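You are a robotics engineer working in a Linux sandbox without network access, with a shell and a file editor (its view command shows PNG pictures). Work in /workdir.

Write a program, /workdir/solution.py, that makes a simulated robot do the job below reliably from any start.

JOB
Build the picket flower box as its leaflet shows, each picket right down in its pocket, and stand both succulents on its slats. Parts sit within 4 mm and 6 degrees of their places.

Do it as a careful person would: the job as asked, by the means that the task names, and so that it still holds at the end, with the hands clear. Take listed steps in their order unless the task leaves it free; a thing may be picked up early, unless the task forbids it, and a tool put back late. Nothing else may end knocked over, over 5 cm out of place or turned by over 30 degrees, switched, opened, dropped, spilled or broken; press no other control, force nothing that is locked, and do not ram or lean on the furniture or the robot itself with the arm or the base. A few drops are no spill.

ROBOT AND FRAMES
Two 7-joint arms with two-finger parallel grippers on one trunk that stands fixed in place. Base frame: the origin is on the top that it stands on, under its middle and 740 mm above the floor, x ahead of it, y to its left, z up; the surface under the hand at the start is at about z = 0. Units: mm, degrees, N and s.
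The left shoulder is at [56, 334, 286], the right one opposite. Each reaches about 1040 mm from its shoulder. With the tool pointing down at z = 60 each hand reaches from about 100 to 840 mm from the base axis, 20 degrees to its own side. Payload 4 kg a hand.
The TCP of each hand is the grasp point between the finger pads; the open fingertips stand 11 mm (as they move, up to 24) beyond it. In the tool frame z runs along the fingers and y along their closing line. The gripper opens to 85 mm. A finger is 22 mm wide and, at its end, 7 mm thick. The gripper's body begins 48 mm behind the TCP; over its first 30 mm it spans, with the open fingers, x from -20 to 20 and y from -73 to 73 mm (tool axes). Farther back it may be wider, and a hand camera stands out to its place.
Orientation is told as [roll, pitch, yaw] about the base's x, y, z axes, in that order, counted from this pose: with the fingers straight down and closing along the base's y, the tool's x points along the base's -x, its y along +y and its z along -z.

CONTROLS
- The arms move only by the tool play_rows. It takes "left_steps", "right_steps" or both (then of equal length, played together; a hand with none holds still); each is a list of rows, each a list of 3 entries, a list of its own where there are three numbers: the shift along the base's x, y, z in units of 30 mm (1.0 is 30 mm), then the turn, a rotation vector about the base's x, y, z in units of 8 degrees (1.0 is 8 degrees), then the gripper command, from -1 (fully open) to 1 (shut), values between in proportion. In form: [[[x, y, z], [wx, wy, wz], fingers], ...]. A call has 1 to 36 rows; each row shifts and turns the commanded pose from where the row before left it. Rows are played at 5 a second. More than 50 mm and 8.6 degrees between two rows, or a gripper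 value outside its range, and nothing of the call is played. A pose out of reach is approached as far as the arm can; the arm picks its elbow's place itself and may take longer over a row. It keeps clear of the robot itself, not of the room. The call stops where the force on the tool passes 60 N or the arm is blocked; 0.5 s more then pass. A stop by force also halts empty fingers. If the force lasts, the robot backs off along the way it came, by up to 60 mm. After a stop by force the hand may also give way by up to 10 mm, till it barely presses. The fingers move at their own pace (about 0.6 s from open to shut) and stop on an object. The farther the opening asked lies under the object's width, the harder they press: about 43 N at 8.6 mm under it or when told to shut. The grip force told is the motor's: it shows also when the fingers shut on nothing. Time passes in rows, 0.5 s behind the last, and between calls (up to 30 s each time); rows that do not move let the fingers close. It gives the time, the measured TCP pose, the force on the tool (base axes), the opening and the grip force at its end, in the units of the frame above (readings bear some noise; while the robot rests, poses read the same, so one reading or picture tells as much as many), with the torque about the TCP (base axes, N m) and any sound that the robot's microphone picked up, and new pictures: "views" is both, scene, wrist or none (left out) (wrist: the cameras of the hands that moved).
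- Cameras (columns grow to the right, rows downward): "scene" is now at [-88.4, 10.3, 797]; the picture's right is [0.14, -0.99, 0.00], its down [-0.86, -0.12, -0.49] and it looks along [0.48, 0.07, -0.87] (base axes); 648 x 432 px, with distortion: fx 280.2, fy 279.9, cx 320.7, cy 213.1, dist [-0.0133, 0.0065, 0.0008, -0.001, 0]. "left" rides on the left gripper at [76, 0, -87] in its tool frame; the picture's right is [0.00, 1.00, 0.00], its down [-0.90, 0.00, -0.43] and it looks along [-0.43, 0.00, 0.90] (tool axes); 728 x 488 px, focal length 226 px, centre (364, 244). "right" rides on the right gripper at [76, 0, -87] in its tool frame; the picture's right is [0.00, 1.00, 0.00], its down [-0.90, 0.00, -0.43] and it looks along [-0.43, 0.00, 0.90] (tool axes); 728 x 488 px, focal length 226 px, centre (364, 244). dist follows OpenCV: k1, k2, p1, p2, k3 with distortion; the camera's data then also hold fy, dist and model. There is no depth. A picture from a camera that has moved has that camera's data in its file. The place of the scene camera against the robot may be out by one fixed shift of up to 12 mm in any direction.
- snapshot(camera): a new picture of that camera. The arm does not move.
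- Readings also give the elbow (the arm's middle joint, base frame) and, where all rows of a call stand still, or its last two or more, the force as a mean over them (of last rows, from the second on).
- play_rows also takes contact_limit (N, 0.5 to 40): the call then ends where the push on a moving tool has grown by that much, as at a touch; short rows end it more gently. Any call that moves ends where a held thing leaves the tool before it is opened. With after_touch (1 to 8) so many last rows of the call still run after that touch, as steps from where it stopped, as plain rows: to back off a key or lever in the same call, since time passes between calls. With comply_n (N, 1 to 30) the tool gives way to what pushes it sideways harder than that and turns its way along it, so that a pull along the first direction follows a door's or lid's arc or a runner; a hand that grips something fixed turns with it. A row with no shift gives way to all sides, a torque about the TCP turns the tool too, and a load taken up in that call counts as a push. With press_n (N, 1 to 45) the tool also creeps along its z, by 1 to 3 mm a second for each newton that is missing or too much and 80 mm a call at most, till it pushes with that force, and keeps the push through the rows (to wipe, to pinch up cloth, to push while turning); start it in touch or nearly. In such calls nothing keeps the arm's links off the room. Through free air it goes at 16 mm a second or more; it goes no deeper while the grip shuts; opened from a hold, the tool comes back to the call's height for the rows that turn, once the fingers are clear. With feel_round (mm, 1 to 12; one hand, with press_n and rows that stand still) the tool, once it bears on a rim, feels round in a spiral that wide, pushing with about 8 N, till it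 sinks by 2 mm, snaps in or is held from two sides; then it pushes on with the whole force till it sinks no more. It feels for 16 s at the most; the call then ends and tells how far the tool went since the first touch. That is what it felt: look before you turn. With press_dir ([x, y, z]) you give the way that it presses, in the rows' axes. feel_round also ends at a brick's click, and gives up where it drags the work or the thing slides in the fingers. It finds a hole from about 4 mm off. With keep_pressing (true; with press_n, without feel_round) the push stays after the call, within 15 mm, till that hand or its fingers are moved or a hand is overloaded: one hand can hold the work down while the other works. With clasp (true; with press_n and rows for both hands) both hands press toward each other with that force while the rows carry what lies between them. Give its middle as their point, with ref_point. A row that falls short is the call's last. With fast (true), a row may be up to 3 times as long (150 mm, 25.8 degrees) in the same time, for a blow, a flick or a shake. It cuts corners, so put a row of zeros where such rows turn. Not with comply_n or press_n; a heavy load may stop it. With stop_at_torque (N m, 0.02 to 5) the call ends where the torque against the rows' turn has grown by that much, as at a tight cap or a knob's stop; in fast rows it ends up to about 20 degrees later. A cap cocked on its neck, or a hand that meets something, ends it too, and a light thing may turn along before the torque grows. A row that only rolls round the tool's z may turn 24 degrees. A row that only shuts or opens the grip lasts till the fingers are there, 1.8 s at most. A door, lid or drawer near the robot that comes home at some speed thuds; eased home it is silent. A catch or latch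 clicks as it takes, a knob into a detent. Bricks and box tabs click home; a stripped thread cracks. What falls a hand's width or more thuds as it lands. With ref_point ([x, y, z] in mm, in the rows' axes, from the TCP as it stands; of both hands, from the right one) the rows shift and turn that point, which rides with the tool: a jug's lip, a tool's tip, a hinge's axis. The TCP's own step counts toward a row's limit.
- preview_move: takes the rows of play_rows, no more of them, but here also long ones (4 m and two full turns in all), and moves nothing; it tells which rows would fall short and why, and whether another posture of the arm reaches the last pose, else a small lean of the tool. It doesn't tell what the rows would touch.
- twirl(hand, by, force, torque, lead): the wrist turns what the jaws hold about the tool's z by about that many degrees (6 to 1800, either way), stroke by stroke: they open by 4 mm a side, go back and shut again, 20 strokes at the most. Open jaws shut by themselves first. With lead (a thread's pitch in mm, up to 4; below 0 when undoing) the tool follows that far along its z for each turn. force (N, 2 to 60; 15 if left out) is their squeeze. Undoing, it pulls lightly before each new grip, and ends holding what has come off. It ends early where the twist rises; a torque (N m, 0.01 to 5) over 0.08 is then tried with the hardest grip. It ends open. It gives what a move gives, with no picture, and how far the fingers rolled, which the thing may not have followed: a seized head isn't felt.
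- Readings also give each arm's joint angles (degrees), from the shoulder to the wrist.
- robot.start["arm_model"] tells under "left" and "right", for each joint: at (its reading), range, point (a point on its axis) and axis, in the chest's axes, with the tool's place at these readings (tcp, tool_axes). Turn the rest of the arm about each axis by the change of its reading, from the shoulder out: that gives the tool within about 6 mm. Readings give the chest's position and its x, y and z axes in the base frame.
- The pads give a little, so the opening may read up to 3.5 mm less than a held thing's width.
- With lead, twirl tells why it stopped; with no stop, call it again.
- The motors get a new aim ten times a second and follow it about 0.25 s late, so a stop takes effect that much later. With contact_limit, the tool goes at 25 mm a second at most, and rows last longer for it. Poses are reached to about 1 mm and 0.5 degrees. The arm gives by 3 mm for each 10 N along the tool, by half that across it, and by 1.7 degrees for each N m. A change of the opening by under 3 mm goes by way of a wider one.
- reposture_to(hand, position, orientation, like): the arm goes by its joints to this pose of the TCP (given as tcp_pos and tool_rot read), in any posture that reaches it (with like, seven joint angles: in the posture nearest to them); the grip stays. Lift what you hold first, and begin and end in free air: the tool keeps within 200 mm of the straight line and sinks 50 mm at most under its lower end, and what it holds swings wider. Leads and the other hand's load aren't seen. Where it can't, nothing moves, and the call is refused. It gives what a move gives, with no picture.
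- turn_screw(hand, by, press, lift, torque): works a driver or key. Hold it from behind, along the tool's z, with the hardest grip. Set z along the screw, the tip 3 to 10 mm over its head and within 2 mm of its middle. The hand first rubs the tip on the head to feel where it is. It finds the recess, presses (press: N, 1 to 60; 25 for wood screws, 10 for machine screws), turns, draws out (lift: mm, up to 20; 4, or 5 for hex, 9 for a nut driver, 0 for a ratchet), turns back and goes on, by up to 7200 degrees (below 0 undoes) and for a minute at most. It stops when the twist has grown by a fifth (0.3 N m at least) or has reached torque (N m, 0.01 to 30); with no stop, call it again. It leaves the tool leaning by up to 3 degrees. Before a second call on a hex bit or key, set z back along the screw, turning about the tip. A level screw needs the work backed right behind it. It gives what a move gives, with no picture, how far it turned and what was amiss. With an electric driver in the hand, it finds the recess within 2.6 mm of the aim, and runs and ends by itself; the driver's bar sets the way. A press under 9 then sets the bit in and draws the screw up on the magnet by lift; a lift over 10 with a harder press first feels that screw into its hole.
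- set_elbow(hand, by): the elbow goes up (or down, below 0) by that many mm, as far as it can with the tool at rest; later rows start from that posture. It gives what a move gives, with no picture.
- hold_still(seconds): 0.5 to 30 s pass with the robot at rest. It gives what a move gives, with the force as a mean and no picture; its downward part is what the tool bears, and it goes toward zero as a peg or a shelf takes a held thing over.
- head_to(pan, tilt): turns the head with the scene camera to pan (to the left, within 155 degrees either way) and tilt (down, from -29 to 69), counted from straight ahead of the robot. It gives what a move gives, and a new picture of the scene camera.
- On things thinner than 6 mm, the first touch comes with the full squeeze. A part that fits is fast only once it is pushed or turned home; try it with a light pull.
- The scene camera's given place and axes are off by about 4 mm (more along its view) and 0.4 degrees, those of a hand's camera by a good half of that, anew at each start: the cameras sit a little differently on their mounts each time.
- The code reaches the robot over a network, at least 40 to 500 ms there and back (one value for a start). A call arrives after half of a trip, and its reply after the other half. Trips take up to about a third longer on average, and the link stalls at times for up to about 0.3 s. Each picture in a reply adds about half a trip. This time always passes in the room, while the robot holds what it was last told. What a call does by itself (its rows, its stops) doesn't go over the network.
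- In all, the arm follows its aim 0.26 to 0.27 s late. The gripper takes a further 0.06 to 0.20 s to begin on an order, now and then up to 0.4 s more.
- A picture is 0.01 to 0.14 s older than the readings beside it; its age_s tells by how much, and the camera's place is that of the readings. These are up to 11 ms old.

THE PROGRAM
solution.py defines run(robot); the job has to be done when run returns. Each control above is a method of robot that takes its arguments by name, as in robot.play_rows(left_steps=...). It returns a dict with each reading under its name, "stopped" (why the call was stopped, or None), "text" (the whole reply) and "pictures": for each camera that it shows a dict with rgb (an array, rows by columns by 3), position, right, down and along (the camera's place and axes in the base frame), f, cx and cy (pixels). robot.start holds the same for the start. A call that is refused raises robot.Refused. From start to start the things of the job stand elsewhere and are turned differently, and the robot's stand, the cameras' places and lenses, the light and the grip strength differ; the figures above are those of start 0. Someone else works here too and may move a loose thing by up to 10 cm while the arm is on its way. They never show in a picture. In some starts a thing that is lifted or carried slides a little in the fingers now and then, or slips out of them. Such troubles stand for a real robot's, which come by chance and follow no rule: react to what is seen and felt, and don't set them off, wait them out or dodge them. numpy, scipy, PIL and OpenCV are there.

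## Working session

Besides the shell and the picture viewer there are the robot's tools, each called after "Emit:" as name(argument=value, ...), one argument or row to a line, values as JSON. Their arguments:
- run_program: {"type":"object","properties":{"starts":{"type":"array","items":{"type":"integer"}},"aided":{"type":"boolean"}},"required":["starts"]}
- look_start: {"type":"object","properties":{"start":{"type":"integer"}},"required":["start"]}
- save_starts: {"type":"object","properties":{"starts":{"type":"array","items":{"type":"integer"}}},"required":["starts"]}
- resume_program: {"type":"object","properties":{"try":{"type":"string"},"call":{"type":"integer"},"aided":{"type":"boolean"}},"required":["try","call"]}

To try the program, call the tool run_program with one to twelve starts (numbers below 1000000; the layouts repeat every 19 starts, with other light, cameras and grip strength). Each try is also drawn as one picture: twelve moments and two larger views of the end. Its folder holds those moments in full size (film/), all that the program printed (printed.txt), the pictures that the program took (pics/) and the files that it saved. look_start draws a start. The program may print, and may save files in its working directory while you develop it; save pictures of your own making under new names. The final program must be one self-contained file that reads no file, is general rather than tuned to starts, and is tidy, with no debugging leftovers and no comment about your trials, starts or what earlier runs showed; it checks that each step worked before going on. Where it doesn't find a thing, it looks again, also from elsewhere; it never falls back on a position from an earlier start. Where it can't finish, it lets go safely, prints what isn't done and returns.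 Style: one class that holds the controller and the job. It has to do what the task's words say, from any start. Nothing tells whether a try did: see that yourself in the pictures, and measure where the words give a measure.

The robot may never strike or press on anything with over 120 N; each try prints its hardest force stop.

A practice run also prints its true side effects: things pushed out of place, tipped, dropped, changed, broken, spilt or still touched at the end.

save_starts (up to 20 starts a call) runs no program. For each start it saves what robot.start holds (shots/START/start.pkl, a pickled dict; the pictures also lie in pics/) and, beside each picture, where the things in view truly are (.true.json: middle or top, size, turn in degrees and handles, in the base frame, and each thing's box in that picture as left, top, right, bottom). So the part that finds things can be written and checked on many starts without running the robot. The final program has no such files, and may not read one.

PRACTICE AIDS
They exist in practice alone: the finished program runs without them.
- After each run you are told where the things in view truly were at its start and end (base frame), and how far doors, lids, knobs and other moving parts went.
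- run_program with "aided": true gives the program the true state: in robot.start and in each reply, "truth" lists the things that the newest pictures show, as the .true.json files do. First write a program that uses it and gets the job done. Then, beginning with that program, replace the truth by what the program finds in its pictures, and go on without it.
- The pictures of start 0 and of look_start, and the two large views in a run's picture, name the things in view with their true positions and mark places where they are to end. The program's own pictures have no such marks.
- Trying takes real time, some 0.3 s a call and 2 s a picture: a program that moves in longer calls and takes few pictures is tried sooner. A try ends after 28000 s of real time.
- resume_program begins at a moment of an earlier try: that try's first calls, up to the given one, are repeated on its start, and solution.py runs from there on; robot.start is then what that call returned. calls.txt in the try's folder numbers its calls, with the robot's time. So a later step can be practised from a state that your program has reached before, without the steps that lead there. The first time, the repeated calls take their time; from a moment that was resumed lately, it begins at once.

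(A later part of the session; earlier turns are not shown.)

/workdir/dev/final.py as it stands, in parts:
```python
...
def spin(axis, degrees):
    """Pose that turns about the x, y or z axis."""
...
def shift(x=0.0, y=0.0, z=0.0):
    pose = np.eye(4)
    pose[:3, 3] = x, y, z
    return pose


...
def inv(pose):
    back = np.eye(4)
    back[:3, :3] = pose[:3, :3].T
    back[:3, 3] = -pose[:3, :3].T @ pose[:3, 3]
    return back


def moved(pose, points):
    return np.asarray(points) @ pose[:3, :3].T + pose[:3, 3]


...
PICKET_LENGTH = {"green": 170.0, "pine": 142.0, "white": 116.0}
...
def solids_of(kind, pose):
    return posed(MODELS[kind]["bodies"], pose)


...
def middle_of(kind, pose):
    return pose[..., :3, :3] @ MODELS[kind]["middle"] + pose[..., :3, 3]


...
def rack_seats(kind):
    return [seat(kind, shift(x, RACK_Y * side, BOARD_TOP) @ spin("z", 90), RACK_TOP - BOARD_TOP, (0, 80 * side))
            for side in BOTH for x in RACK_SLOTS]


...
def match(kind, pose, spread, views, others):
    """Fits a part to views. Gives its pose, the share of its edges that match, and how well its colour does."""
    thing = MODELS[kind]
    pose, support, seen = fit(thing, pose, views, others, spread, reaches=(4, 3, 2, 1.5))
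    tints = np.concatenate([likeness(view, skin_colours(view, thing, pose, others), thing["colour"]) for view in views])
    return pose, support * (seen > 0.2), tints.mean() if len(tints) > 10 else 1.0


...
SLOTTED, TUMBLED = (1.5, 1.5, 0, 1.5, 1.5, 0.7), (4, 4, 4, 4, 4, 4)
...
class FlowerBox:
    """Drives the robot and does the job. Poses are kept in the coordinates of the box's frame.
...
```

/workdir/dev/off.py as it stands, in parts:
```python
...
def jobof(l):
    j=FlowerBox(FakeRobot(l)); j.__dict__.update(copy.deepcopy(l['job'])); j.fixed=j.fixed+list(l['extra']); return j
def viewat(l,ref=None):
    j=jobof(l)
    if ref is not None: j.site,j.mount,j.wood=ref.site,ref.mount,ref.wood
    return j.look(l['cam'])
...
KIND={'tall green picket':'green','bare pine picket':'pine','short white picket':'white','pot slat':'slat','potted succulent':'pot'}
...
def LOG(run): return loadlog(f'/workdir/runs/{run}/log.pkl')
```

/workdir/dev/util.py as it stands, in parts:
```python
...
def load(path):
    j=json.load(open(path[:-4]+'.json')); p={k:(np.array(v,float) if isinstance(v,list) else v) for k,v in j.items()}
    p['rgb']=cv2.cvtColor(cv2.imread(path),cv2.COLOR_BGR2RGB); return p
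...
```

```bash
cd /workdir && sed -n 430,870p src/d_job.py
```

```text
                    least = min(least, self.clearance(hand, at, opening, obstacles, 6.0))
                    if least < 1.0:
                        break
                total = cost + penalty + 5 * (6 - least)
                if least >= 1.0 and (not best or total < best[0]):
                    best = (total, tool, width + play)
        return best

    def show_pose(self, part, place, target):
        """Where a carried part is measured before it goes down: over bare board, and above what stands near."""
        height = place["depth"] + 24
        if place["aside"].any():
            near = [body["high"][2] for body in self.solids(part) if body["high"][2] < 250
                    and (np.abs((body["low"] + body["high"])[:2] / 2 - target[:2, 3]) < 75).all()]
            height = max([height, *(top + 22 - target[2, 3] for top in near)])
        return shift(*place["aside"] + height * UP) @ target

    def transfer(self, part, start, place, memo):
        """The best way for one hand to take a part from a pose to a seat, or None."""
        kind, options, best = part["kind"], [], None

        def recall(work, hand, index, pose):
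            key = (work, hand, index, pose.tobytes())
            if key not in memo:
                grip = GRIPS[kind][index]
                if hand not in memo:
                    memo[hand] = self.obstacles(hand, part)
                memo[key] = self.stances(hand, kind, pose, grip) if work == "reach" else \
                    self.free_stance(hand, recall("reach", hand, index, pose), grip["width"], memo[hand])
            return memo[key]

        for hand, (index, grip) in itertools.product(SIDE, enumerate(GRIPS[kind])):
            take = recall("reach", hand, index, start)
            leave = take and recall("reach", hand, index, place["pose"])
            if leave:
                extra = grip["cost"] + 4 * (hand != self.hand)
                options.append((extra + take[0][0] + leave[0][0], extra, hand, index))
        for least, extra, hand, index in sorted(options):
            if best and least > best["cost"]:
                break
            take = recall("free", hand, index, start)
            leave = take and recall("free", hand, index, place["pose"])
            if not leave or (best and extra + take[0] + leave[0] >= best["cost"]):
                continue
            grip, width = inv(start) @ take[1], GRIPS[kind][index]["width"]
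            target = leave[1] @ inv(grip)
            show = self.show_pose(part, place, target) @ grip
            over = self.over({**part, "pose": start}, *take[1:])
            if self.room(hand, show) > -2 and self.route(hand, self.parking(hand), over, take[2], memo[hand]) \
                    and self.route(hand, take[1], show, width, memo[hand], (kind, inv(grip))):
                best = {"cost": extra + take[0] + leave[0], "part": part, "hand": hand, "grip": grip, "width": width,
                        "opening": take[2], "release": leave[2], "place": place, "target": target}
        return best

    def free_spots(self, part, attitude, yaws, count):
        """Seats for a part on the board or the table, well clear of all else, the nearest to it first."""
        kind, standing = part["kind"], [body for body in self.solids(part) if body["high"][2] > BOARD_TOP]
        poses = grid_poses([attitude], np.arange(-170, 171, 48), np.arange(-560, 561, 40), yaws)
        poses = poses[np.argsort(np.linalg.norm(middle_of(kind, poses)[:, :2] - middle_of(kind, part["pose"])[:2]
                                                - (120, 0), axis=1), kind="stable")]
        spots, stack = [], MODELS[kind]["stack"]
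        for pose in poses:
            points = moved(pose, stack["points"][::10])
            if on_board(points, -10).all():
                pose = shift(z=BOARD_TOP) @ pose
            elif on_board(points, 25).any():
                continue
            apart = all(np.linalg.norm((pose - spot["pose"])[:3, 3]) > 60 or np.abs(pose - spot["pose"])[:3, :3].max() > 0.1
                        for spot in spots)
            if apart and gap_between(stack, pose, standing, 36.0) > 35:
                spots.append(seat(kind, pose))
            if len(spots) == count:
                break
        return spots

    def stages(self, part):
        """Seats where a part can be put down the right way up, to be taken again by another grip."""
        kind = part["kind"]
        if kind not in PICKET_LENGTH:
            return self.free_spots(part, resting(kind)[0], [0] if kind == "pot" else [0, 90], 10)
        others = stacked(self.solids(part))
        return [slot for slot in rack_seats(kind) if not overlaps(kind, slot["pose"], others)]

    def detour(self, part, place):
        """The first of several moves that take a part to its seat by way of other places, or None."""
        memo, stages = {}, self.stages(part)

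        def via_stage(start):
            moves = [self.transfer(part, start, stage, memo) for stage in stages]
            for move in sorted(filter(None, moves), key=lambda move: move["cost"]):
                if self.transfer(part, move["place"]["pose"], place, memo):
                    return move
            return None

        move = via_stage(part["pose"])
        if move or part["kind"] == "slat":
            return move
        spots = self.free_spots(part, resting(part["kind"])[1], range(0, 360, 45), 32)
        moves = sorted(filter(None, (self.transfer(part, part["pose"], spot, memo) for spot in spots)),
                       key=lambda move: move["cost"])
        return next((move for move in moves if via_stage(move["place"]["pose"])), None)

    # ------------------------------------------------------------ handling

    def over(self, part, tool, opening):
        """The pose on the way out from a grip at which the fingers have just left the part."""
        way = self.way_out(tool)
        top = moved(part["pose"], MODELS[part["kind"]]["stack"]["points"])[:, 2].max()
        tips = moved(tool, gripper_stack(round(opening))["points"])[:, 2].min()
        return shift(*way * min(130.0, (top + 18 - tips) / way[2])) @ tool

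    def pick(self, move):
        """Takes a part after a last look at it. Tells whether it did; the part may have been moved."""
        part, hand, opening = move["part"], move["hand"], move["opening"]
        planned = part["pose"] @ move["grip"]
        self.travel(hand, self.over(part, planned, opening), opening)
        if not self.confirm(part, [self.look(hand)]):
            return False
        tool = min((part["pose"] @ twin @ move["grip"] for twin in SYMMETRIES[part["kind"]]),
                   key=lambda tool: np.linalg.norm(turn_between(tool, planned)))
        if self.clearance(hand, tool, opening, self.obstacles(hand, part)) < 0.3:
            return False
        self.aim(hand, self.over(part, tool, opening), tolerance=1.5)
        if self.glide(hand, tool, 4.0, contact_limit=6):
            part["lost"] = True
            raise RuntimeError("the fingers met something on the way down")
        self.aim(hand, tool, tolerance=0.6)
        self.set_fingers(hand, 0.0)
        if not -4.5 < self.gap(hand) - move["width"] < 2.5:
            part["lost"] = True
            self.set_fingers(hand, opening)
            raise RuntimeError("the fingers did not close on the part")
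        error = inv(tool) @ self.tool(hand)
        self.in_hand = inv(shift(error[0, 3], 0, error[2, 3]) @ spin("y", turn_between(np.eye(4), error)[1])) \
            @ inv(tool) @ part["pose"]
        part.update(width=move["width"], seat=None, felt=False)
        self.held = part
        in_frame = (np.abs(part["pose"][:2, 3]) < (85, 114)).all()
        if self.lift(hand, 48 if part["spread"] == SLOTTED else 15, 5.0, contact_limit=5 if in_frame else 20):
            self.release(hand, opening)
            raise RuntimeError("the part is stuck")
        return True

    def sink(self, hand, target, height, step, limit):
        """Lowers the held part to a height over its target, or to a touch; gives the height it came to."""
        def above():
            return (self.tool(hand) @ self.in_hand - target)[2, 3]
        self.lift(hand, height - above(), step, contact_limit=limit)
        return above()

    def measure(self, hand, show, with_frame=True):
        """Carries the held part to a pose and looks how it sits in the fingers."""
        self.travel(hand, show @ inv(self.in_hand))
        view = self.look(hand)
        self.track_load(hand, view)
        if with_frame:
            self.track_frame(view)

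    def can_hold(self, hand, pose):
        """Whether the hand can bring the held part to a pose."""
        tool = pose @ inv(self.in_hand)
        return self.room(hand, tool) > -4 and self.clearance(hand, tool, self.gap(hand), self.obstacles(hand)) >= 0

    def note_touch(self, hand, surplus):
        """Takes in that the held part touched down while it was thought to be that much higher."""
        tool = self.tool(hand)
        self.in_hand = inv(tool) @ shift(z=-surplus) @ tool @ self.in_hand
        self.held["felt"] = True

    def put(self, hand, place, target):
        """Brings the held part down into a seat, by sight and by touch. Tells whether it is to be let go there."""
        as_taken = self.in_hand
        step = self.set_down if not place["depth"] else self.lay_in if place["kind"] == "slat" else self.slot_in
        for attempt, (x, y, yaw) in enumerate(TRIALS if place["depth"] else TRIALS[:3]):
            show = self.show_pose(self.held, place, target)
            self.measure(hand, self.plain_ground(hand, show) if step == self.lay_in else show,
                         attempt or step != self.slot_in)
            if step == self.slot_in and attempt % 5 == 2:
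                self.in_hand = as_taken @ shift(0, *(inv(as_taken) @ self.in_hand)[1:3, 3])
            if not self.can_hold(hand, target):
                return False
            if step(hand, place, target @ shift(x, y) @ spin("z", yaw), attempt):
                return True
        return False

    def set_down(self, hand, place, target, attempt):
        """Lowers the held part on to a level surface; a touch at the wrong height shows that it sits otherwise."""
        self.aim(hand, shift(z=12) @ target @ inv(self.in_hand), self.in_hand[:3, 3], 0.7)
        height = self.sink(hand, target, -12, 1.2, 4)
        self.note_touch(hand, height)
        return abs(height) < 3 + 2.5 * attempt

    def slot_in(self, hand, place, target, attempt):
        """Lowers the held picket into a slot or pocket, keeping off the pocket's high inner wall at first."""
        depth, point = place["depth"], self.in_hand[:3, 3]
        away = np.sign(place["aside"]) * (depth == POCKET_RIM - POCKET_FLOOR)
        tool = shift(*-away * (0.7 if attempt else 0.2)) @ target @ inv(self.in_hand)
        for start, end, offset, tolerance, step in (((self.tool(hand) - tool)[2, 3], depth + 13, 1.5, 1.0, 5.0),
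                                                    (depth + 13, depth + 5, 1.7, 0.7, 3.0),
                                                    (depth + 4, depth - 14, 0.0, 0.35, 1.2)):
            self.aim(hand, shift(*offset * away + start * UP) @ tool, point, tolerance)
            height = self.sink(hand, target, end, step, 5)
            if self.state["stopped"] and height > depth - 12:
                if height < depth + 7 or attempt % 2:
                    self.note_touch(hand, height - depth)
                return False
        self.sink(hand, target, 6, 5.0, 12)
        height = self.sink(hand, target, -14, 1.2, 4)
        for _ in range(3):
            if height > 6:
                height = self.sink(hand, target, -14, 1.2, 12)
        return height < 12 or self.lift(hand, depth + 10 - height, 3.0, contact_limit=4)

    def plain_ground(self, hand, show):
        """The pose nearest to the given one at which the camera sees an end of the held slat against a plain ground."""
        eye = moved(inv(self.in_hand), CAMERA)
        end = np.sign(self.in_hand[0, 0]) * SLAT_LENGTH / 2
        sight = moved(self.in_hand, (end, 0, SLAT_THICKNESS)) - CAMERA
        marks = [(x + (end if sight[0] < 0.35 * sight[2] else -end), y, 7) for x in (-12, 0, 12) for y in (-6, 6)]
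        for offset in (0, 15, -15, 30, -30, 45, -45, 60, -60):
            pose = show @ shift(offset)
            rays = moved(pose, marks) - moved(pose, eye)
            if np.ptp(rays[:, 2] * first_hit(moved(pose, eye), rays, self.solids())) < 1 and self.can_hold(hand, pose) \
                    and gap_between(MODELS["slat"]["stack"], pose, self.solids()) > 15:
                return pose
        return show

    def lay_in(self, hand, place, target, attempt):
        """Lays the held slat into its notches; a press on the rims beside them first levels it and tells its height."""
        rims = shift(6 * np.sign(target[0, 3]), 0, place["depth"]) @ target
        self.aim(hand, shift(z=14) @ rims @ inv(self.in_hand), tolerance=1.5)
        surprise = abs(self.sink(hand, rims, -13, 1.5, 10))
        if surprise > 11:
            return False
        tool = self.tool(hand)
        pose, pads = tool @ self.in_hand, shift(*moved(inv(self.in_hand), (0, 0, 12)))
        pose = pose @ pads @ spin("y", np.degrees(np.arcsin(pose[2, 0]))) @ inv(pads)
        self.in_hand = inv(tool) @ shift(z=rims[2, 3] - pose[2, 3]) @ pose
        self.lift(hand, 4, 5.0)
        if surprise > 3.5 and attempt % 2 == 0:
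            return False
        self.aim(hand, shift(z=place["depth"] + 3) @ target @ inv(self.in_hand), self.in_hand[:3, 3])
        height = self.sink(hand, target, -5, 1.2, 6)
        if 2 <= height < 6 and self.slide_home(hand, target[:3, 0]):
            height = self.sink(hand, target, -5, 1.2, 6)
        return abs(height) < 2

    def slide_home(self, hand, way):
        """Slides a slat that has only one end in its notch until that end meets the wall. Tells whether it did."""
        way = way * (1 if np.cross(self.state[hand + "_torque"], UP) @ way > 0 else -1)
        self.lift(hand, 1.0)
        return any(self.glide(hand, shift(*reach * way) @ self.tool(hand), 0.6, contact_limit=3) for reach in (7, -15))

    def release(self, hand, opening):
        """Lets go of the held part and draws the fingers off it."""
        part, self.held = self.held, None
        part["pose"] = self.tool(hand) @ self.in_hand
        self.set_fingers(hand, opening)
        self.glide(hand, self.over(part, self.tool(hand), opening), 10.0)

    def carry_out(self, move):
        """Picks, puts down, lets go and checks by sight where the part has come to rest."""
        part, hand, place = move["part"], move["hand"], move["place"]
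        self.setbacks.append((hand, part["pose"] @ move["grip"]))
        if not self.pick(move):
            return
        self.setbacks[-1] = (hand, move["target"] @ move["grip"])
        if not self.put(hand, place, move["target"]):
            raise RuntimeError("the part did not go into its place")
        self.setbacks.pop()
        self.release(hand, move["release"])
        part.update(pose=move["target"], seed=move["target"], spread=SLOTTED if place["depth"] else
                    ROUND if part["kind"] == "pot" and lean(move["target"]) < 1 else LEVEL)
        if any(place is final for final in self.seats):
            part["seat"] = place
            self.inspect([part], hand)
        else:
            self.confirm(part, [self.look(hand)])

    def inspect(self, parts, hand):
        """Looks into the box. A part stays counted as placed only if a view shows it in its seat."""
        for point, yaws in (((0, 0), (180, 0)), ((0, 50), (90, 60, 120)), ((0, -50), (270, 240, 300))):
            views = self.look_down(point, 270.0, hand, yaws) if parts else []
            if views:
                self.track_frame(views[0])
                parts = [part for part in parts if not self.is_seated(part, views)]
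        for part in parts:
            part.update(seat=None, lost=True)

    def is_seated(self, part, views):
        """Whether the views fit a part in its seat, and better than one that stands a little beside or above it."""
        kind, pose, others = part["kind"], part["seat"]["pose"], self.solids(part)
        if kind == "pot":
            spread, rivals = ROUND, [spin("z", angle)[:3, 0] * 4 for angle in range(0, 360, 90)]
        else:
            spread, rivals = (1.5, 1.5, 1.5, 1.5, 1.5, 1), [6 * UP, 12 * UP] * (kind != "slat")
        fits = [match(kind, shift(*offset) @ pose, spread, views, others) for offset in [0 * UP, *rivals]]
        marks = [support + 0.1 * self.is_at({"kind": kind, "pose": seen}, pose, 3.0, 4.0) for seen, support, _ in fits]
        seen, support, tint = fits[np.argmax(marks)]
        return support > (0.77 if kind == "slat" else 0.62) and tint > 0.25 \
            and self.is_at({"kind": kind, "pose": seen}, pose, 3.0, 2.0 if kind == "slat" else 4.0)

    def drag(self, part, place):
        """Slides a part that the fingers can't get round into the open, by a fingertip on its top."""
        kind, pose = part["kind"], part["pose"]
        stack, others = MODELS[kind]["stack"], [body for body in self.solids(part) if body["high"][2] > pose[2, 3] + 2]
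        middle = middle_of(kind, pose)
        top = 300 * (1 - first_hit(middle + 300 * UP, [-300 * UP], solids_of(kind, pose))[0]) + middle[2]
        others += [self.arm(hand)[0] for hand in SIDE]
        now = gap_between(stack, pose, others, 40.0)
        ways = [length * spin("z", angle)[:3, 0] for length in (25, 45) for angle in range(0, 360, 30)]
        ways = [way for way in ways if min(gap_between(stack, shift(*share * way) @ pose, others, 40.0)
                                           for share in (0.3, 0.6, 1)) >= min(now, 5.0) - 1]
        for way in sorted(ways, key=lambda way: 0.1 * np.linalg.norm(way) - gap_between(stack, shift(*way) @ pose, others, 30.0)):
            options = []
            for hand, yaw, tilt in itertools.product(SIDE, range(0, 360, 30), (0, -15, 15, -30, 30)):
                tool = shift(middle[0], middle[1], top) @ spin("z", yaw) @ DOWN @ spin("y", tilt) @ shift(z=-fingertip(0))
                if min(self.room(hand, shift(*share * way + z * UP) @ tool) for share in (0, 1) for z in (0, 120)) > 0:
                    options.append((abs(tilt) + 0.02 * np.linalg.norm(moved(self.site[hand], middle) - SHOULDER[hand]), hand, tool))
            obstacles = {hand: self.obstacles(hand, part) for hand in SIDE}
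            for _, hand, tool in sorted(options, key=lambda option: option[0]):
                if all(self.clearance(hand, shift(*share * way + z * UP) @ tool, 0, obstacles[hand]) > 3
                       for share in (0, 1) for z in (0, 30, 60, 100, 140)):
                    self.travel(hand, shift(z=30) @ tool, 0.0)
                    if self.lift(hand, -38, 2.0, contact_limit=4):
                        self.follow(hand, [self.tool(hand)] * 8 + paced(straight(self.tool(hand), shift(*way) @ self.tool(hand)), 3.0),
                                    press_n=8, press_dir=[0, 0, -1])
                    part.update(pose=shift(*way) @ pose, lost=True)
                    self.lift(hand, 60)
                    return
        raise RuntimeError("the " + NAMES[kind] + " can't be reached")

    def recover(self):
        """After a failed step: puts down what the hand holds, opens it and raises it."""
        hand, part = self.hand, self.held
        if part:
            self.lift(hand, 50, 5.0, contact_limit=15)
            kind, obstacles = part["kind"], self.obstacles(hand)
            for places in (self.stages(part), self.free_spots(part, resting(kind)[1], range(0, 360, 45), 24)):
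                for place, twin in itertools.product(places, SYMMETRIES[kind]):
                    tool = shift(z=8) @ place["pose"] @ twin @ inv(self.in_hand)
                    if self.room(hand, tool) > 5 and tool[2, 2] < -0.3 \
                            and self.free_stance(hand, [(0, tool)], part["width"], obstacles):
                        if self.put(hand, place, place["pose"] @ twin) or not place["depth"]:
                            return self.let_go()
                        break
            self.let_go()
        elif hand and self.tool(hand)[2, 3] < 220:
            self.set_fingers(hand, max(self.opening[hand], min(FULL_OPENING, self.gap(hand) + 10)))
            self.lift(hand, 40, 5.0, contact_limit=15)

    def let_go(self):
        """Lowers the held part, if there is one, on to what lies under it; it has to be looked for again."""
        if self.held:
            self.held["lost"] = True
            self.lift(self.hand, -self.tool(self.hand)[2, 3], 2.5, contact_limit=4)
            self.release(self.hand, self.gap(self.hand) + 10)

    # ------------------------------------------------------------ the job

    def is_filled(self, place):
        return any(part["seat"] is place for part in self.parts)

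    def advance(self, place):
        """Makes one move towards filling a seat."""
        kind = place["kind"]
        for part in [part for part in self.parts if part["lost"]]:
            self.hunt(part)
            for other in self.seats:
                if other["kind"] == part["kind"] and self.is_at(part, other["pose"], 3.0, 2.0):
                    part["seat"] = other
        if self.is_filled(place):
            return
        loose = [part for part in self.parts if part["kind"] == kind and not part["seat"]]
        if not loose:
            self.parts.append({"kind": kind, "pose": shift(y=300 if kind == "slat" else -300), "lost": True, "seat": None})
            return
        astray = [part for part in loose if part["spread"] == TUMBLED or np.abs(part["pose"][:2, 3]).max() < 130]
        moves = [self.transfer(part, part["pose"], place, {}) for part in astray or loose]
        move = min(filter(None, moves), default=None,
                   key=lambda move: move["cost"] + 0.05 * np.linalg.norm((move["part"]["pose"] - place["pose"])[:3, 3]))
        move = move or next(filter(None, (self.detour(part, place) for part in astray or loose)), None)
        if move:
            self.carry_out(move)
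        else:
            self.drag((astray or loose)[0], place)

    def fill(self, place):
        for _ in range(16):
            if self.is_filled(place):
                return
            try:
                if self.held:
                    self.recover()
                self.advance(place)
            except (RuntimeError, self.robot.Refused):
                with contextlib.suppress(RuntimeError, self.robot.Refused):
                    self.recover()
        if not self.is_filled(place):
            raise RuntimeError("a " + NAMES[place["kind"]] + " could not be put in its place")

    def prepare(self):
        """Finds the bench and brings both arms to their parking places, elbows up."""
        self.find_bench()
        for hand in SIDE:
            base = self.site[hand] @ self.tool(hand)
            self.glide(hand, shift(min(0, 440 - base[0, 3]), 0, max(0, 370 - base[2, 3])) @ self.tool(hand))
            self.reposture(hand, self.parking(hand))
        self.find_leaflet()

    def run(self):
        try:
            self.prepare()
            self.survey()
            for place in self.seats:
                self.fill(place)
            self.inspect(self.parts, self.hand)
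            for place in self.seats:
                self.fill(place)
        except (RuntimeError, self.robot.Refused) as trouble:
            print("Stopped early:", trouble)
        for step in (self.let_go, self.park):
            with contextlib.suppress(RuntimeError, self.robot.Refused):
                step()
        for place in self.seats:
            if not self.is_filled(place):
                print("Not done: the %s at x %.0f, y %.0f of the frame" % (NAMES[place["kind"]], *place["pose"][:2, 3]))


def run(robot):
    FlowerBox(robot).run()
```

```bash
cd /workdir && cat dev/off.py dev/tail.py dev/build.sh dev/tr.sh dev/multi.sh dev/ed.py; ls; ls dev; ls runs 2>/dev/null | tail -50
```

```text
# offline: rebuild a job from a log entry
import sys,os,time,json,pickle,copy
sys.path[:0]=['/workdir/dev']
from util import load,loadlog,sheet
for f in ('a_geometry','b_models','c_vision','d_job'): exec(compile(open(f'/workdir/src/{f}.py').read(),f,'exec'))
np.set_printoptions(suppress=True,precision=1,linewidth=200)
def six(p): return np.r_[p[:3,3],Rotation.from_matrix(p[:3,:3]).as_rotvec(degrees=True)].round(1)
class FakeRobot:
    class Refused(Exception): pass
    def __init__(s,l): s.l=l; s.start=l['st']
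    def snapshot(s,camera): return {'pictures':{camera:s.l['pic']}}
def jobof(l):
    j=FlowerBox(FakeRobot(l)); j.__dict__.update(copy.deepcopy(l['job'])); j.fixed=j.fixed+list(l['extra']); return j
def viewat(l,ref=None):
    j=jobof(l)
    if ref is not None: j.site,j.mount,j.wood=ref.site,ref.mount,ref.wood
    return j.look(l['cam'])
def draw(v,items,s=2,others=(),col=(0,255,255)):
    im=cv2.resize((v['image']**1.3*255).astype(np.uint8),None,fx=s,fy=s,interpolation=cv2.INTER_CUBIC)
    for kind,pose in items:
        t=MODELS[kind]
        for u in project(v,moved(pose,t['edges'][visible_edges(v,t,pose,others),:3]))[0]:
            cv2.circle(im,(int(((u[0]+.5)*s-.5)*16),int(((u[1]+.5)*s-.5)*16)),10,col,-1,cv2.LINE_AA,4)
    return im
KIND={'tall green picket':'green','bare pine picket':'pine','short white picket':'white','pot slat':'slat','potted succulent':'pot'}
def trueparts(l):
    site=l['job']['site']['left']
    return [(KIND[t['name']],np.array(t['centre'])-site[:3,3],t['yaw'],t['size']) for t in l['truth'] or [] if t['name'] in KIND]
def LOG(run): return loadlog(f'/workdir/runs/{run}/log.pkl')


# ================================================================ DEV ONLY
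import re as _re, pickle, time, traceback, copy
np.set_printoptions(suppress=True, precision=1, linewidth=220)
LOG, TRACE, SHORT = [], [], []
def _six(p): return np.r_[p[:3,3],Rotation.from_matrix(p[:3,:3]).as_rotvec(degrees=True)].round(1)
def _fmt(x):
    if isinstance(x,np.ndarray): return str(_six(x)) if x.shape==(4,4) else str(x) if x.size<10 else 'arr'
    if isinstance(x,dict):
        if 'image' in x: return 'view%d'%x.get('n',-1)
        if 'grip' in x: return 'move(%s %s cost %.0f grip %s open %.0f/%.0f to %s)'%(x['hand'],_fmt(x['part']),x['cost'],_fmt(inv(x['grip'])),x['opening'],x['release'],_fmt(x['target']))
        if 'lost' in x: return '<%s %s %s%s%s>'%(x['kind'],_fmt(x['pose']),{LEVEL:'L',ROUND:'R',SLOTTED:'S',TUMBLED:'T'}.get(x.get('spread')),' LOST'*bool(x['lost']),' seated'*bool(x['seat']))
        if 'depth' in x: return 'seat(%s %s)'%(x['kind'],x['pose'][:3,3])
        return '{..}'
    if isinstance(x,(list,tuple)): return '['+', '.join(map(_fmt,x))+']' if len(x)<7 else '[%d]'%len(x)
    if isinstance(x,float): return '%.2f'%x
    return str(x)
class Proxy:
    def __init__(s,r): s.r=r; s.Refused=r.Refused; s.start=r.start; s.n=0; s.truth=None
    def __getattr__(s,name):
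        f=getattr(s.r,name)
        def g(**k):
            s.n+=1
            st=f(**k)
            if 'text' in st and name!='snapshot':
                extra=[l for l in st['text'].split('\n') if not l.startswith(('left_','right_','clock','chest','head','left joints','right joints','scene','truth'))]
                extra=[l[:150] for l in extra if l.strip()]
                if extra: TRACE.append('        !! %d %s %s'%(s.n,name,extra))
                if st['stopped'] and 'contact_limit' not in k: SHORT.append('%d STOP %s'%(s.n,str(st['stopped'])[:90]))
            if name=='snapshot': s.truth=st.get('truth'); s.pic=st['pictures'][k['camera']]
            return st
        return g
DEPTH=[0]
def _trace(name,after=None):
    f=getattr(FlowerBox,name)
    def g(s,*a,**k):
        TRACE.append('  '*DEPTH[0]+'%d %s(%s)'%(s.robot.n,name,', '.join(map(_fmt,a))));at=len(TRACE)-1;DEPTH[0]+=1;t=time.process_time()
        try: r=f(s,*a,**k)
        except Exception as e:
            TRACE[at]+=' RAISED %s'%e
            if not getattr(e,'told',0): e.told=1; SHORT.append('%d %s RAISED %s'%(s.robot.n,name,str(e)[:140]))
            raise
        finally: DEPTH[0]-=1
        t=time.process_time()-t
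        TRACE[at]+=' -> %s %s%s'%(_fmt(r),after(s,a,r) if after else '',' cpu%.0f'%t if t>3 else '')
        if name in('hunt','drag','detour') or (name in('pick','put','is_seated') and not r): SHORT.append(_re.sub(r'\s+',' ',TRACE[at])[:130])
        return r
    setattr(FlowerBox,name,g)
_look=FlowerBox.look
def look(s,cam):
    v=_look(s,cam);v['n']=len(LOG);p=dict(s.robot.pic);p['rgb']=cv2.imencode('.png',p['rgb'])[1]
    LOG.append(dict(cam=cam,call=s.robot.n,pic=p,truth=s.robot.truth,st={k:x for k,x in s.state.items() if k not in('pictures','truth')},
        job=copy.deepcopy({k:x for k,x in s.__dict__.items() if k not in('robot','state','fixed')}),extra=s.fixed[-2:]))
    return v
FlowerBox.look=look
_q=lambda s,a,r:'q'+str(np.round(s.state[a[0]+'_joint angles']).astype(int))
for _n,_a in dict(find_bench=None,calibrate=lambda s,a,r:_fmt([s.site[a[0]],s.mount[a[0]]]),survey=None,spot=None,plain_ground=None,lay_in=lambda s,a,r:_fmt(s.in_hand),hunt=lambda s,a,r:_fmt(a[0]),
    confirm=lambda s,a,r:_fmt(a[0]),inspect=None,is_seated=None,pick=lambda s,a,r:'gap %.1f'%s.gap(a[0]['hand']),put=None,release=None,drag=lambda s,a,r:_fmt(a[0]),detour=None,recover=None,fill=None,
    travel=_q,reposture=_q,track_load=lambda s,a,r:_fmt(s.in_hand),track_frame=lambda s,a,r:_fmt(s.site['left']),
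    sink=lambda s,a,r:'off %s F %s T %s'%((s.tool(a[0])@s.in_hand-a[1])[:2,3],s.state[a[0]+'_contact_force'],s.state[a[0]+'_torque'])).items(): _trace(_n,_a)
_match=match
def match(kind,pose,spread,views,others):
    r=_match(kind,pose,spread,views,others)
    if r[1]>0.55: TRACE.append('  '*DEPTH[0]+'judge(%s %s) %s %.2f %.2f'%(kind,[v.get('n') for v in views],_fmt(r[0]),r[1],r[2]))
    return r
def run(robot):
    job=FlowerBox(Proxy(robot))
    try:
        SCRIPT(job)
    except Exception:
        SHORT.append(traceback.format_exc()[-900:])
    finally:
        with contextlib.suppress(Exception): job.look('scene')
        pickle.dump(LOG,open('log.pkl','wb')); open('trace.txt','w').write('\n'.join(TRACE))
        print('\n'.join(SHORT[:8])); print('calls',job.robot.n,'clock',job.state['clock'],'probes',sum('track_load' in t for t in TRACE))
def SCRIPT(job): job.run()
#!/bin/bash
cd /workdir; cat src/a_geometry.py src/b_models.py src/c_vision.py src/d_job.py > dev/final.py
cat dev/final.py "$@" > solution.py; python -c "import ast;ast.parse(open('solution.py').read())"; wc -l solution.py
#!/bin/bash
# tr.sh run from to
awk -v a=$2 -v b=$3 '{n=$1; if(n=="!!") n=$2; if(n+0>=a && n+0<=b) print}' /workdir/runs/$1/trace.txt | grep -v 'judge(' | grep -v 'changed by as much' | sed -e 's/  */ /g' -e 's/-> None//' -e 's/\[ /[/g' -e 's/\. / /g' -e 's/\.\]/]/g' -e 's/-0\([] ]\)/0\1/g' -e 's/sink(\([a-z]*\), \[[^]]*\],/sink(/' | cut -c1-${4:-200}
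#!/bin/bash
# puts that took several attempts
python - "$@" <<'PY'
import sys,re
for run in sys.argv[1:]:
    L=[re.sub(r'\s+',' ',l) for l in open(f'/workdir/runs/{run}/trace.txt')];out=None
    def flush():
        if out and len(out)>2: print(run,' | '.join(out)[:420])
    for l in L:
        m=re.search(r'(\d+) put\((\w+), seat\((\w+) \[([^\]]*)\].*-> (\w+)',l)
        if m: flush();out=[' '.join(m.groups())];continue
        m=re.search(r'track_load.*\[([^\]]*)\]',l)
        if m and out: a=m.group(1).split();out.append('x%s z%s r%s'%(a[0],a[2],','.join(a[3:])));continue
        m=re.search(r'sink\(.*-> (\S+)',l)
        if m and out and len(out)>1: out[-1]=out[-1].split(' h')[0]+' h'+m.group(1)
    flush()
PY
def rep(path,*pairs):
    s=open('/workdir/src/'+path).read()
    for a,b in zip(pairs[::2],pairs[1::2]):
        assert s.count(a)==1,(s.count(a),a)
        s=s.replace(a,b)
    open('/workdir/src/'+path,'w').write(s)
def cut(path,a,b,new):
    s=open('/workdir/src/'+path).read();i=s.index(a);k=s.index(b,i) if b else len(s)
    open('/workdir/src/'+path,'w').write(s[:i]+new+s[k:])
dev
pics
runs
shots
solution.py
src
start0
base.py
build.sh
ed.py
final.py
fit.py
fitframe.py
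frame.py
held.py
lib.py
multi.sh
off.py
slides.py
strips.py
tail.py
tr.sh
util.py
v1.py
002_start8
003_start18
004_start1
005_start0
005_start1
005_start3
005_start5
006_start0
007_start0
007_start1
007_start2
007_start3
008_start0
008_start1
008_start2
008_start3
009_start12
009_start14
009_start16
009_start17
009_start18
009_start2
009_start5
009_start7
010_start0
011_start12
011_start16
011_start18
011_start4
011_start6
011_start7
012_start10
012_start11
012_start13
012_start15
012_start18
012_start6
012_start8
012_start9
```

```bash
cd /workdir && cat dev/util.py | head -60; cat > /tmp/s1.py <<'E'
exec(open('/workdir/dev/off.py').read())
import glob
runs=sorted(os.path.basename(os.path.dirname(p)) for p in glob.glob('/workdir/runs/0[01][0-9]*/log.pkl'))
print(runs)
L=LOG('012_start18')
for i,l in enumerate(L[:12]): print(i,l['cam'],l['call'],len(l['job']['parts']),[t['name'] for t in l['truth']][:3])
print(L[8]['truth'][:6])
E
python /tmp/s1.py
```

```text
import numpy as np, cv2, pickle, json
def load(path):
    j=json.load(open(path[:-4]+'.json')); p={k:(np.array(v,float) if isinstance(v,list) else v) for k,v in j.items()}
    p['rgb']=cv2.cvtColor(cv2.imread(path),cv2.COLOR_BGR2RGB); return p
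def proj(p,X):
    d=np.asarray(X,float)-p['position']; z=d@p['along']; x=d@p['right']/z; y=d@p['down']/z
    if 'dist' in p:
        k1,k2,p1,p2,k3=p['dist']; r=x*x+y*y; f=1+k1*r+k2*r*r+k3*r**3
        x,y=x*f+2*p1*x*y+p2*(r+2*x*x), y*f+p1*(r+2*y*y)+2*p2*x*y
    return np.stack([p['f']*x+p['cx'],p.get('fy',p['f'])*y+p['cy']],-1)
def ortho(p,z,x0,x1,y0,y1,s):
    # image: up=+x, left=+y
    xs=np.arange(x1,x0,-1/s); ys=np.arange(y1,y0,-1/s)
    X=np.stack(list(np.meshgrid(xs,ys,indexing='ij'))+[np.full((len(xs),len(ys)),z)],-1)
    uv=proj(p,X).astype(np.float32)
    return cv2.remap(p['rgb'][...,::-1].copy(),uv[...,0],uv[...,1],cv2.INTER_CUBIC)
def grid(im,x1,y1,s,step=10,cx=0,cy=0):
    im=im.copy();H,W=im.shape[:2]
    for r in range(-100,100):
        v=int(round((x1-cx-r*step)*s))
        if 0<=v<H:
            cv2.line(im,(0,v),(12,v),(0,255,255),1); cv2.putText(im,str(r*step),(14,v+4),0,0.35,(0,255,255),1)
        u=int(round((y1-cy-r*step)*s))
        if 0<=u<W:
            cv2.line(im,(u,0),(u,12),(0,255,255),1); cv2.putText(im,str(r*step),(u-10,24),0,0.35,(0,255,255),1)
    return im
def loadlog(path):
    L=pickle.load(open(path,'rb'))
    for l in L:
        if 'pic' in l and l['pic']['rgb'].ndim<3: l['pic']['rgb']=cv2.imdecode(l['pic']['rgb'],1)
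    return L
def sheet(ims,cols,path,s=1):
    ims=[cv2.resize(i,None,fx=s,fy=s,interpolation=cv2.INTER_CUBIC) for i in ims]
    H=max(i.shape[0] for i in ims);W=max(i.shape[1] for i in ims)
    ims=[np.pad(i,((0,H-i.shape[0]),(0,W-i.shape[1]),(0,0))) for i in ims]
    while len(ims)%cols: ims.append(ims[0]*0)
    cv2.imwrite(path,np.vstack([np.hstack(ims[i:i+cols]) for i in range(0,len(ims),cols)])[...,::-1])
['003_start18', '005_start0', '005_start1', '005_start3', '005_start5', '006_start0', '007_start0', '007_start1', '007_start2', '007_start3', '008_start0', '008_start1', '008_start2', '008_start3', '009_start12', '009_start14', '009_start16', '009_start17', '009_start18', '009_start2', '009_start5', '009_start7', '010_start0', '011_start12', '011_start16', '011_start18', '011_start4', '011_start6', '011_start7', '012_start10', '012_start11', '012_start13', '012_start15', '012_start18', '012_start6', '012_start8', '012_start9']
0 scene 7 0 ['pot slat', 'potted succulent', 'pot slat']
1 right 10 0 ['pot slat', 'potted succulent', 'pot slat']
2 right 13 0 ['pot slat', 'potted succulent', 'pot slat']
3 right 16 0 ['pot slat', 'potted succulent', 'pot slat']
4 right 19 0 ['pot slat', 'potted succulent', 'pot slat']
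5 left 25 0 ['pot slat', 'potted succulent', 'pot slat']
6 left 28 0 ['pot slat', 'potted succulent', 'pot slat']
7 left 31 0 ['pot slat', 'potted succulent', 'pot slat']
8 left 34 0 ['pot slat', 'potted succulent', 'pot slat']
9 scene 38 0 ['pot slat', 'potted succulent', 'pot slat']
10 right 42 13 ['pot slat', 'potted succulent', 'pot slat']
11 right 51 13 ['pot slat', 'potted succulent', 'pot slat']
[{'name': 'pot slat', 'centre': [330.0, 345.0, 19.0], 'size': [175.0, 28.0, 14.0], 'yaw': 0.0, 'tilt': 0, 'foot_top_z': [12.0, 26.0]}, {'name': 'potted succulent', 'centre': [146.0, -369.0, 26.0], 'size': [57.0, 57.0, 71.0], 'yaw': -136.0, 'tilt': 79, 'foot_top_z': [-13.0, 66.0]}, {'name': 'pot slat', 'centre': [330.0, 285.0, 19.0], 'size': [175.0, 28.0, 14.0], 'yaw': 0.0, 'tilt': 0, 'foot_top_z': [12.0, 26.0]}, {'name': 'potted succulent', 'centre': [401.0, -286.0, 48.0], 'size': [57.0, 57.0, 71.0], 'yaw': -25.0, 'tilt': 0, 'foot_top_z': [12.0, 83.0]}, {'name': 'tall green picket', 'centre': [476.0, 205.0, 97.0], 'size': [50.0, 12.0, 170.0], 'yaw': -90.0, 'tilt': 0, 'foot_top_z': [12.0, 182.0]}, {'name': 'tall green picket', 'centre': [476.0, -205.0, 97.0], 'size': [50.0, 12.0, 170.0], 'yaw': -90.0, 'tilt': 0, 'foot_top_z': [12.0, 182.0]}]
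```

```bash
cd /workdir && cat > dev/surv.py <<'E'
exec(open('/workdir/dev/off.py').read())
import glob
def survey_views(run):
    L=LOG(run)
    k=next(i for i,l in enumerate(L) if i>0 and l['cam']=='scene')
    ref=jobof(L[k]); ref.setbacks=[]
    idx=[]
    for hand in ('right','left'):
        own=[i for i in range(k) if L[i]['cam']==hand]; idx+=[own[1],own[-1]]
    idx.append(k)
    return L,ref,[viewat(L[i],ref) for i in idx],k
def truth_of(L,k,ref):
    site=ref.site['left'];out=[]
    for l in L[:k+1]:
        for t in l['truth'] or []:
            if t['name'] in KIND:
                c=moved(inv(site),np.array(t['centre'],float))
                if not any(np.linalg.norm(c-o[1])<5 for o in out): out.append((KIND[t['name']],c,t))
    return out
RUNS=sorted(os.path.basename(os.path.dirname(p)) for p in glob.glob('/workdir/runs/0[01][0-9]*/log.pkl'))
E
cat > /tmp/s2.py <<'E'
exec(open('/workdir/dev/surv.py').read())
last={}
for r in RUNS:
    if int(r[:3])>=8: last[r.split('_')[1]]=r
data={}
for run in last.values():
    L,ref,views,k=survey_views(run)
    T=truth_of(L,k,ref)
    if len(T)<14: print(run,'truth',len(T)); 
    for v in views: v.pop('logs',None)
    data[run]=(ref.__dict__|{'robot':None},views,T)
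pickle.dump(data,open('/tmp/surv.pkl','wb'))
print(len(data))
E
time python /tmp/s2.py
```

```text
Traceback (most recent call last):
  File "/tmp/s2.py", line 7, in <module>
    L,ref,views,k=survey_views(run)
                  ~~~~~~~~~~~~^^^^^
  File "<string>", line 9, in survey_views
IndexError: list index out of range

real	0m0.339s
user	0m0.510s
sys	0m0.032s
```

```bash
cd /workdir && sed -i 's/    L,ref,views,k=survey_views(run)/    try: L,ref,views,k=survey_views(run)\n    except Exception as e: print(run,"skip"); continue/' /tmp/s2.py && sed -i "s/if int(r\[:3\])>=8:/if int(r[:3])>=8 and r[:3]!='010':/" /tmp/s2.py && time python /tmp/s2.py
cat > /tmp/s3.py <<'E'
exec(open('/workdir/dev/surv.py').read())
data=pickle.load(open('/tmp/surv.pkl','rb'))
for run,(d,views,T) in data.items():
    j=FlowerBox.__new__(FlowerBox); j.__dict__.update(d)
    j.parts=[]
    rows={}
    for kind in PICKET_LENGTH:
        for slot in rack_seats(kind):
            m=middle_of(kind,slot['pose'])
            true=[k for k,c,t in T if np.linalg.norm((c-m)[:2])<10]
            others=j.fixed+[b for k,c,t in T if k in PICKET_LENGTH and np.linalg.norm((c-m)[:2])>10 for b in solids_of(k,shift(c[0],c[1],12)@spin('z',90))]
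            pose,s,t=match(kind,slot['pose'],SLOTTED,views,others)
            rows.setdefault((kind,true[0] if true else None),[]).append((s,t))
    print(run,' '.join('%s/%s s%.2f-%.2f t%.2f-%.2f'%(a[0],b and b[0],*np.sort(np.array(v)[:,0])[[0,-1]],*np.sort(np.array(v)[:,1])[[0,-1]]) for (a,b),v in sorted(rows.items(),key=str) if 'green' not in (a,b) or a==b))
E
time python /tmp/s3.py
```

```text
19
008_start0 g/g s0.82-0.82 t0.97-1.00 p/p s0.87-0.92 t0.79-0.99 p/w s0.53-0.80 t0.00-0.06 w/p s0.58-0.75 t0.00-0.00 w/w s0.82-0.96 t0.81-0.86
008_start1 g/g s0.86-0.86 t0.99-1.00 p/p s0.84-0.93 t0.91-0.99 p/w s0.58-0.78 t0.01-0.07 w/p s0.64-0.73 t0.00-0.00 w/w s0.90-0.94 t0.83-0.90
009_start2 g/g s0.65-0.91 t0.87-0.97 p/p s0.84-0.90 t0.75-0.78 p/w s0.45-0.81 t0.00-0.06 w/p s0.54-0.64 t0.00-0.00 w/w s0.79-0.97 t0.51-0.79
008_start3 g/g s0.86-0.93 t1.00-1.00 p/p s0.88-0.91 t0.90-0.98 p/w s0.51-0.85 t0.00-0.02 w/p s0.60-0.76 t0.00-0.00 w/w s0.90-0.98 t0.76-0.97
011_start12 g/g s0.84-0.90 t0.98-0.99 p/p s0.86-0.95 t0.84-0.98 p/w s0.58-0.85 t0.02-0.08 w/p s0.61-0.77 t0.00-0.00 w/w s0.89-0.96 t0.79-0.99
009_start14 g/g s0.82-0.85 t0.66-0.96 p/p s0.87-0.91 t0.70-0.85 p/w s0.48-0.85 t0.00-0.02 w/p s0.54-0.75 t0.00-0.00 w/w s0.89-0.96 t0.55-0.92
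011_start16 g/g s0.76-0.91 t0.99-1.00 p/p s0.82-0.91 t0.86-1.00 p/w s0.51-0.84 t0.00-0.02 w/p s0.55-0.75 t0.00-0.00 w/w s0.85-0.96 t0.82-0.99
009_start17 g/g s0.86-0.91 t0.96-1.00 p/p s0.88-0.95 t0.80-1.00 p/w s0.57-0.88 t0.00-0.04 w/p s0.65-0.82 t0.00-0.00 w/w s0.87-0.97 t0.85-0.97
012_start18 g/g s0.88-0.91 t0.61-0.99 p/p s0.90-0.94 t0.65-0.85 p/w s0.50-0.84 t0.00-0.01 w/p s0.76-0.78 t0.00-0.00 w/w s0.90-0.98 t0.49-0.82
009_start5 g/g s0.83-0.87 t0.99-1.00 p/p s0.80-0.92 t0.82-0.97 p/w s0.54-0.76 t0.00-0.05 w/p s0.52-0.66 t0.00-0.00 w/w s0.84-0.94 t0.76-0.95
011_start7 g/g s0.87-0.90 t1.00-1.00 p/p s0.86-0.93 t0.85-0.99 p/w s0.57-0.75 t0.00-0.04 w/p s0.65-0.78 t0.00-0.00 w/w s0.88-0.92 t0.87-0.97
011_start4 g/g s0.75-0.91 t0.98-0.99 p/p s0.84-0.91 t0.89-1.00 p/w s0.49-0.80 t0.00-0.03 w/p s0.52-0.76 t0.00-0.00 w/w s0.86-0.96 t0.80-0.94
012_start6 g/g s0.85-0.93 t0.99-1.00 p/p s0.89-0.97 t0.94-1.00 p/w s0.52-0.84 t0.00-0.00 w/p s0.71-0.80 t0.00-0.00 w/w s0.89-0.96 t0.72-0.97
012_start10 g/g s0.62-0.76 t0.97-0.99 p/p s0.83-0.91 t0.81-1.00 p/w s0.54-0.72 t0.00-0.06 w/p s0.52-0.69 t0.00-0.00 w/w s0.82-0.92 t0.83-0.98
012_start11 g/g s0.84-0.89 t0.94-0.99 p/p s0.88-0.95 t0.92-0.99 p/w s0.58-0.76 t0.00-0.04 w/p s0.63-0.78 t0.00-0.00 w/w s0.92-0.98 t0.81-0.96
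012_start13 g/g s0.77-0.94 t0.98-1.00 p/p s0.81-0.94 t0.87-0.96 p/w s0.51-0.78 t0.00-0.05 w/p s0.53-0.78 t0.00-0.00 w/w s0.88-0.96 t0.82-0.97
012_start15 g/g s0.83-0.88 t0.97-0.99 p/p s0.87-0.96 t0.67-0.98 p/w s0.59-0.83 t0.00-0.07 w/p s0.66-0.73 t0.00-0.00 w/w s0.92-0.96 t0.82-0.95
012_start8 g/g s0.85-0.85 t0.89-0.99 p/p s0.83-0.89 t0.81-0.92 p/w s0.50-0.84 t0.01-0.02 w/p s0.59-0.77 t0.00-0.00 w/w s0.89-0.95 t0.77-0.92
012_start9 g/g s0.69-0.85 t0.98-0.98 p/p s0.74-0.94 t0.80-0.97 p/w s0.49-0.74 t0.02-0.11 w/p s0.57-0.80 t0.00-0.00 w/w s0.81-0.93 t0.81-0.96
real	0m9.475s
user	0m8.554s
sys	0m1.049s

real	0m37.520s
user	0m37.414s
sys	0m0.300s
```

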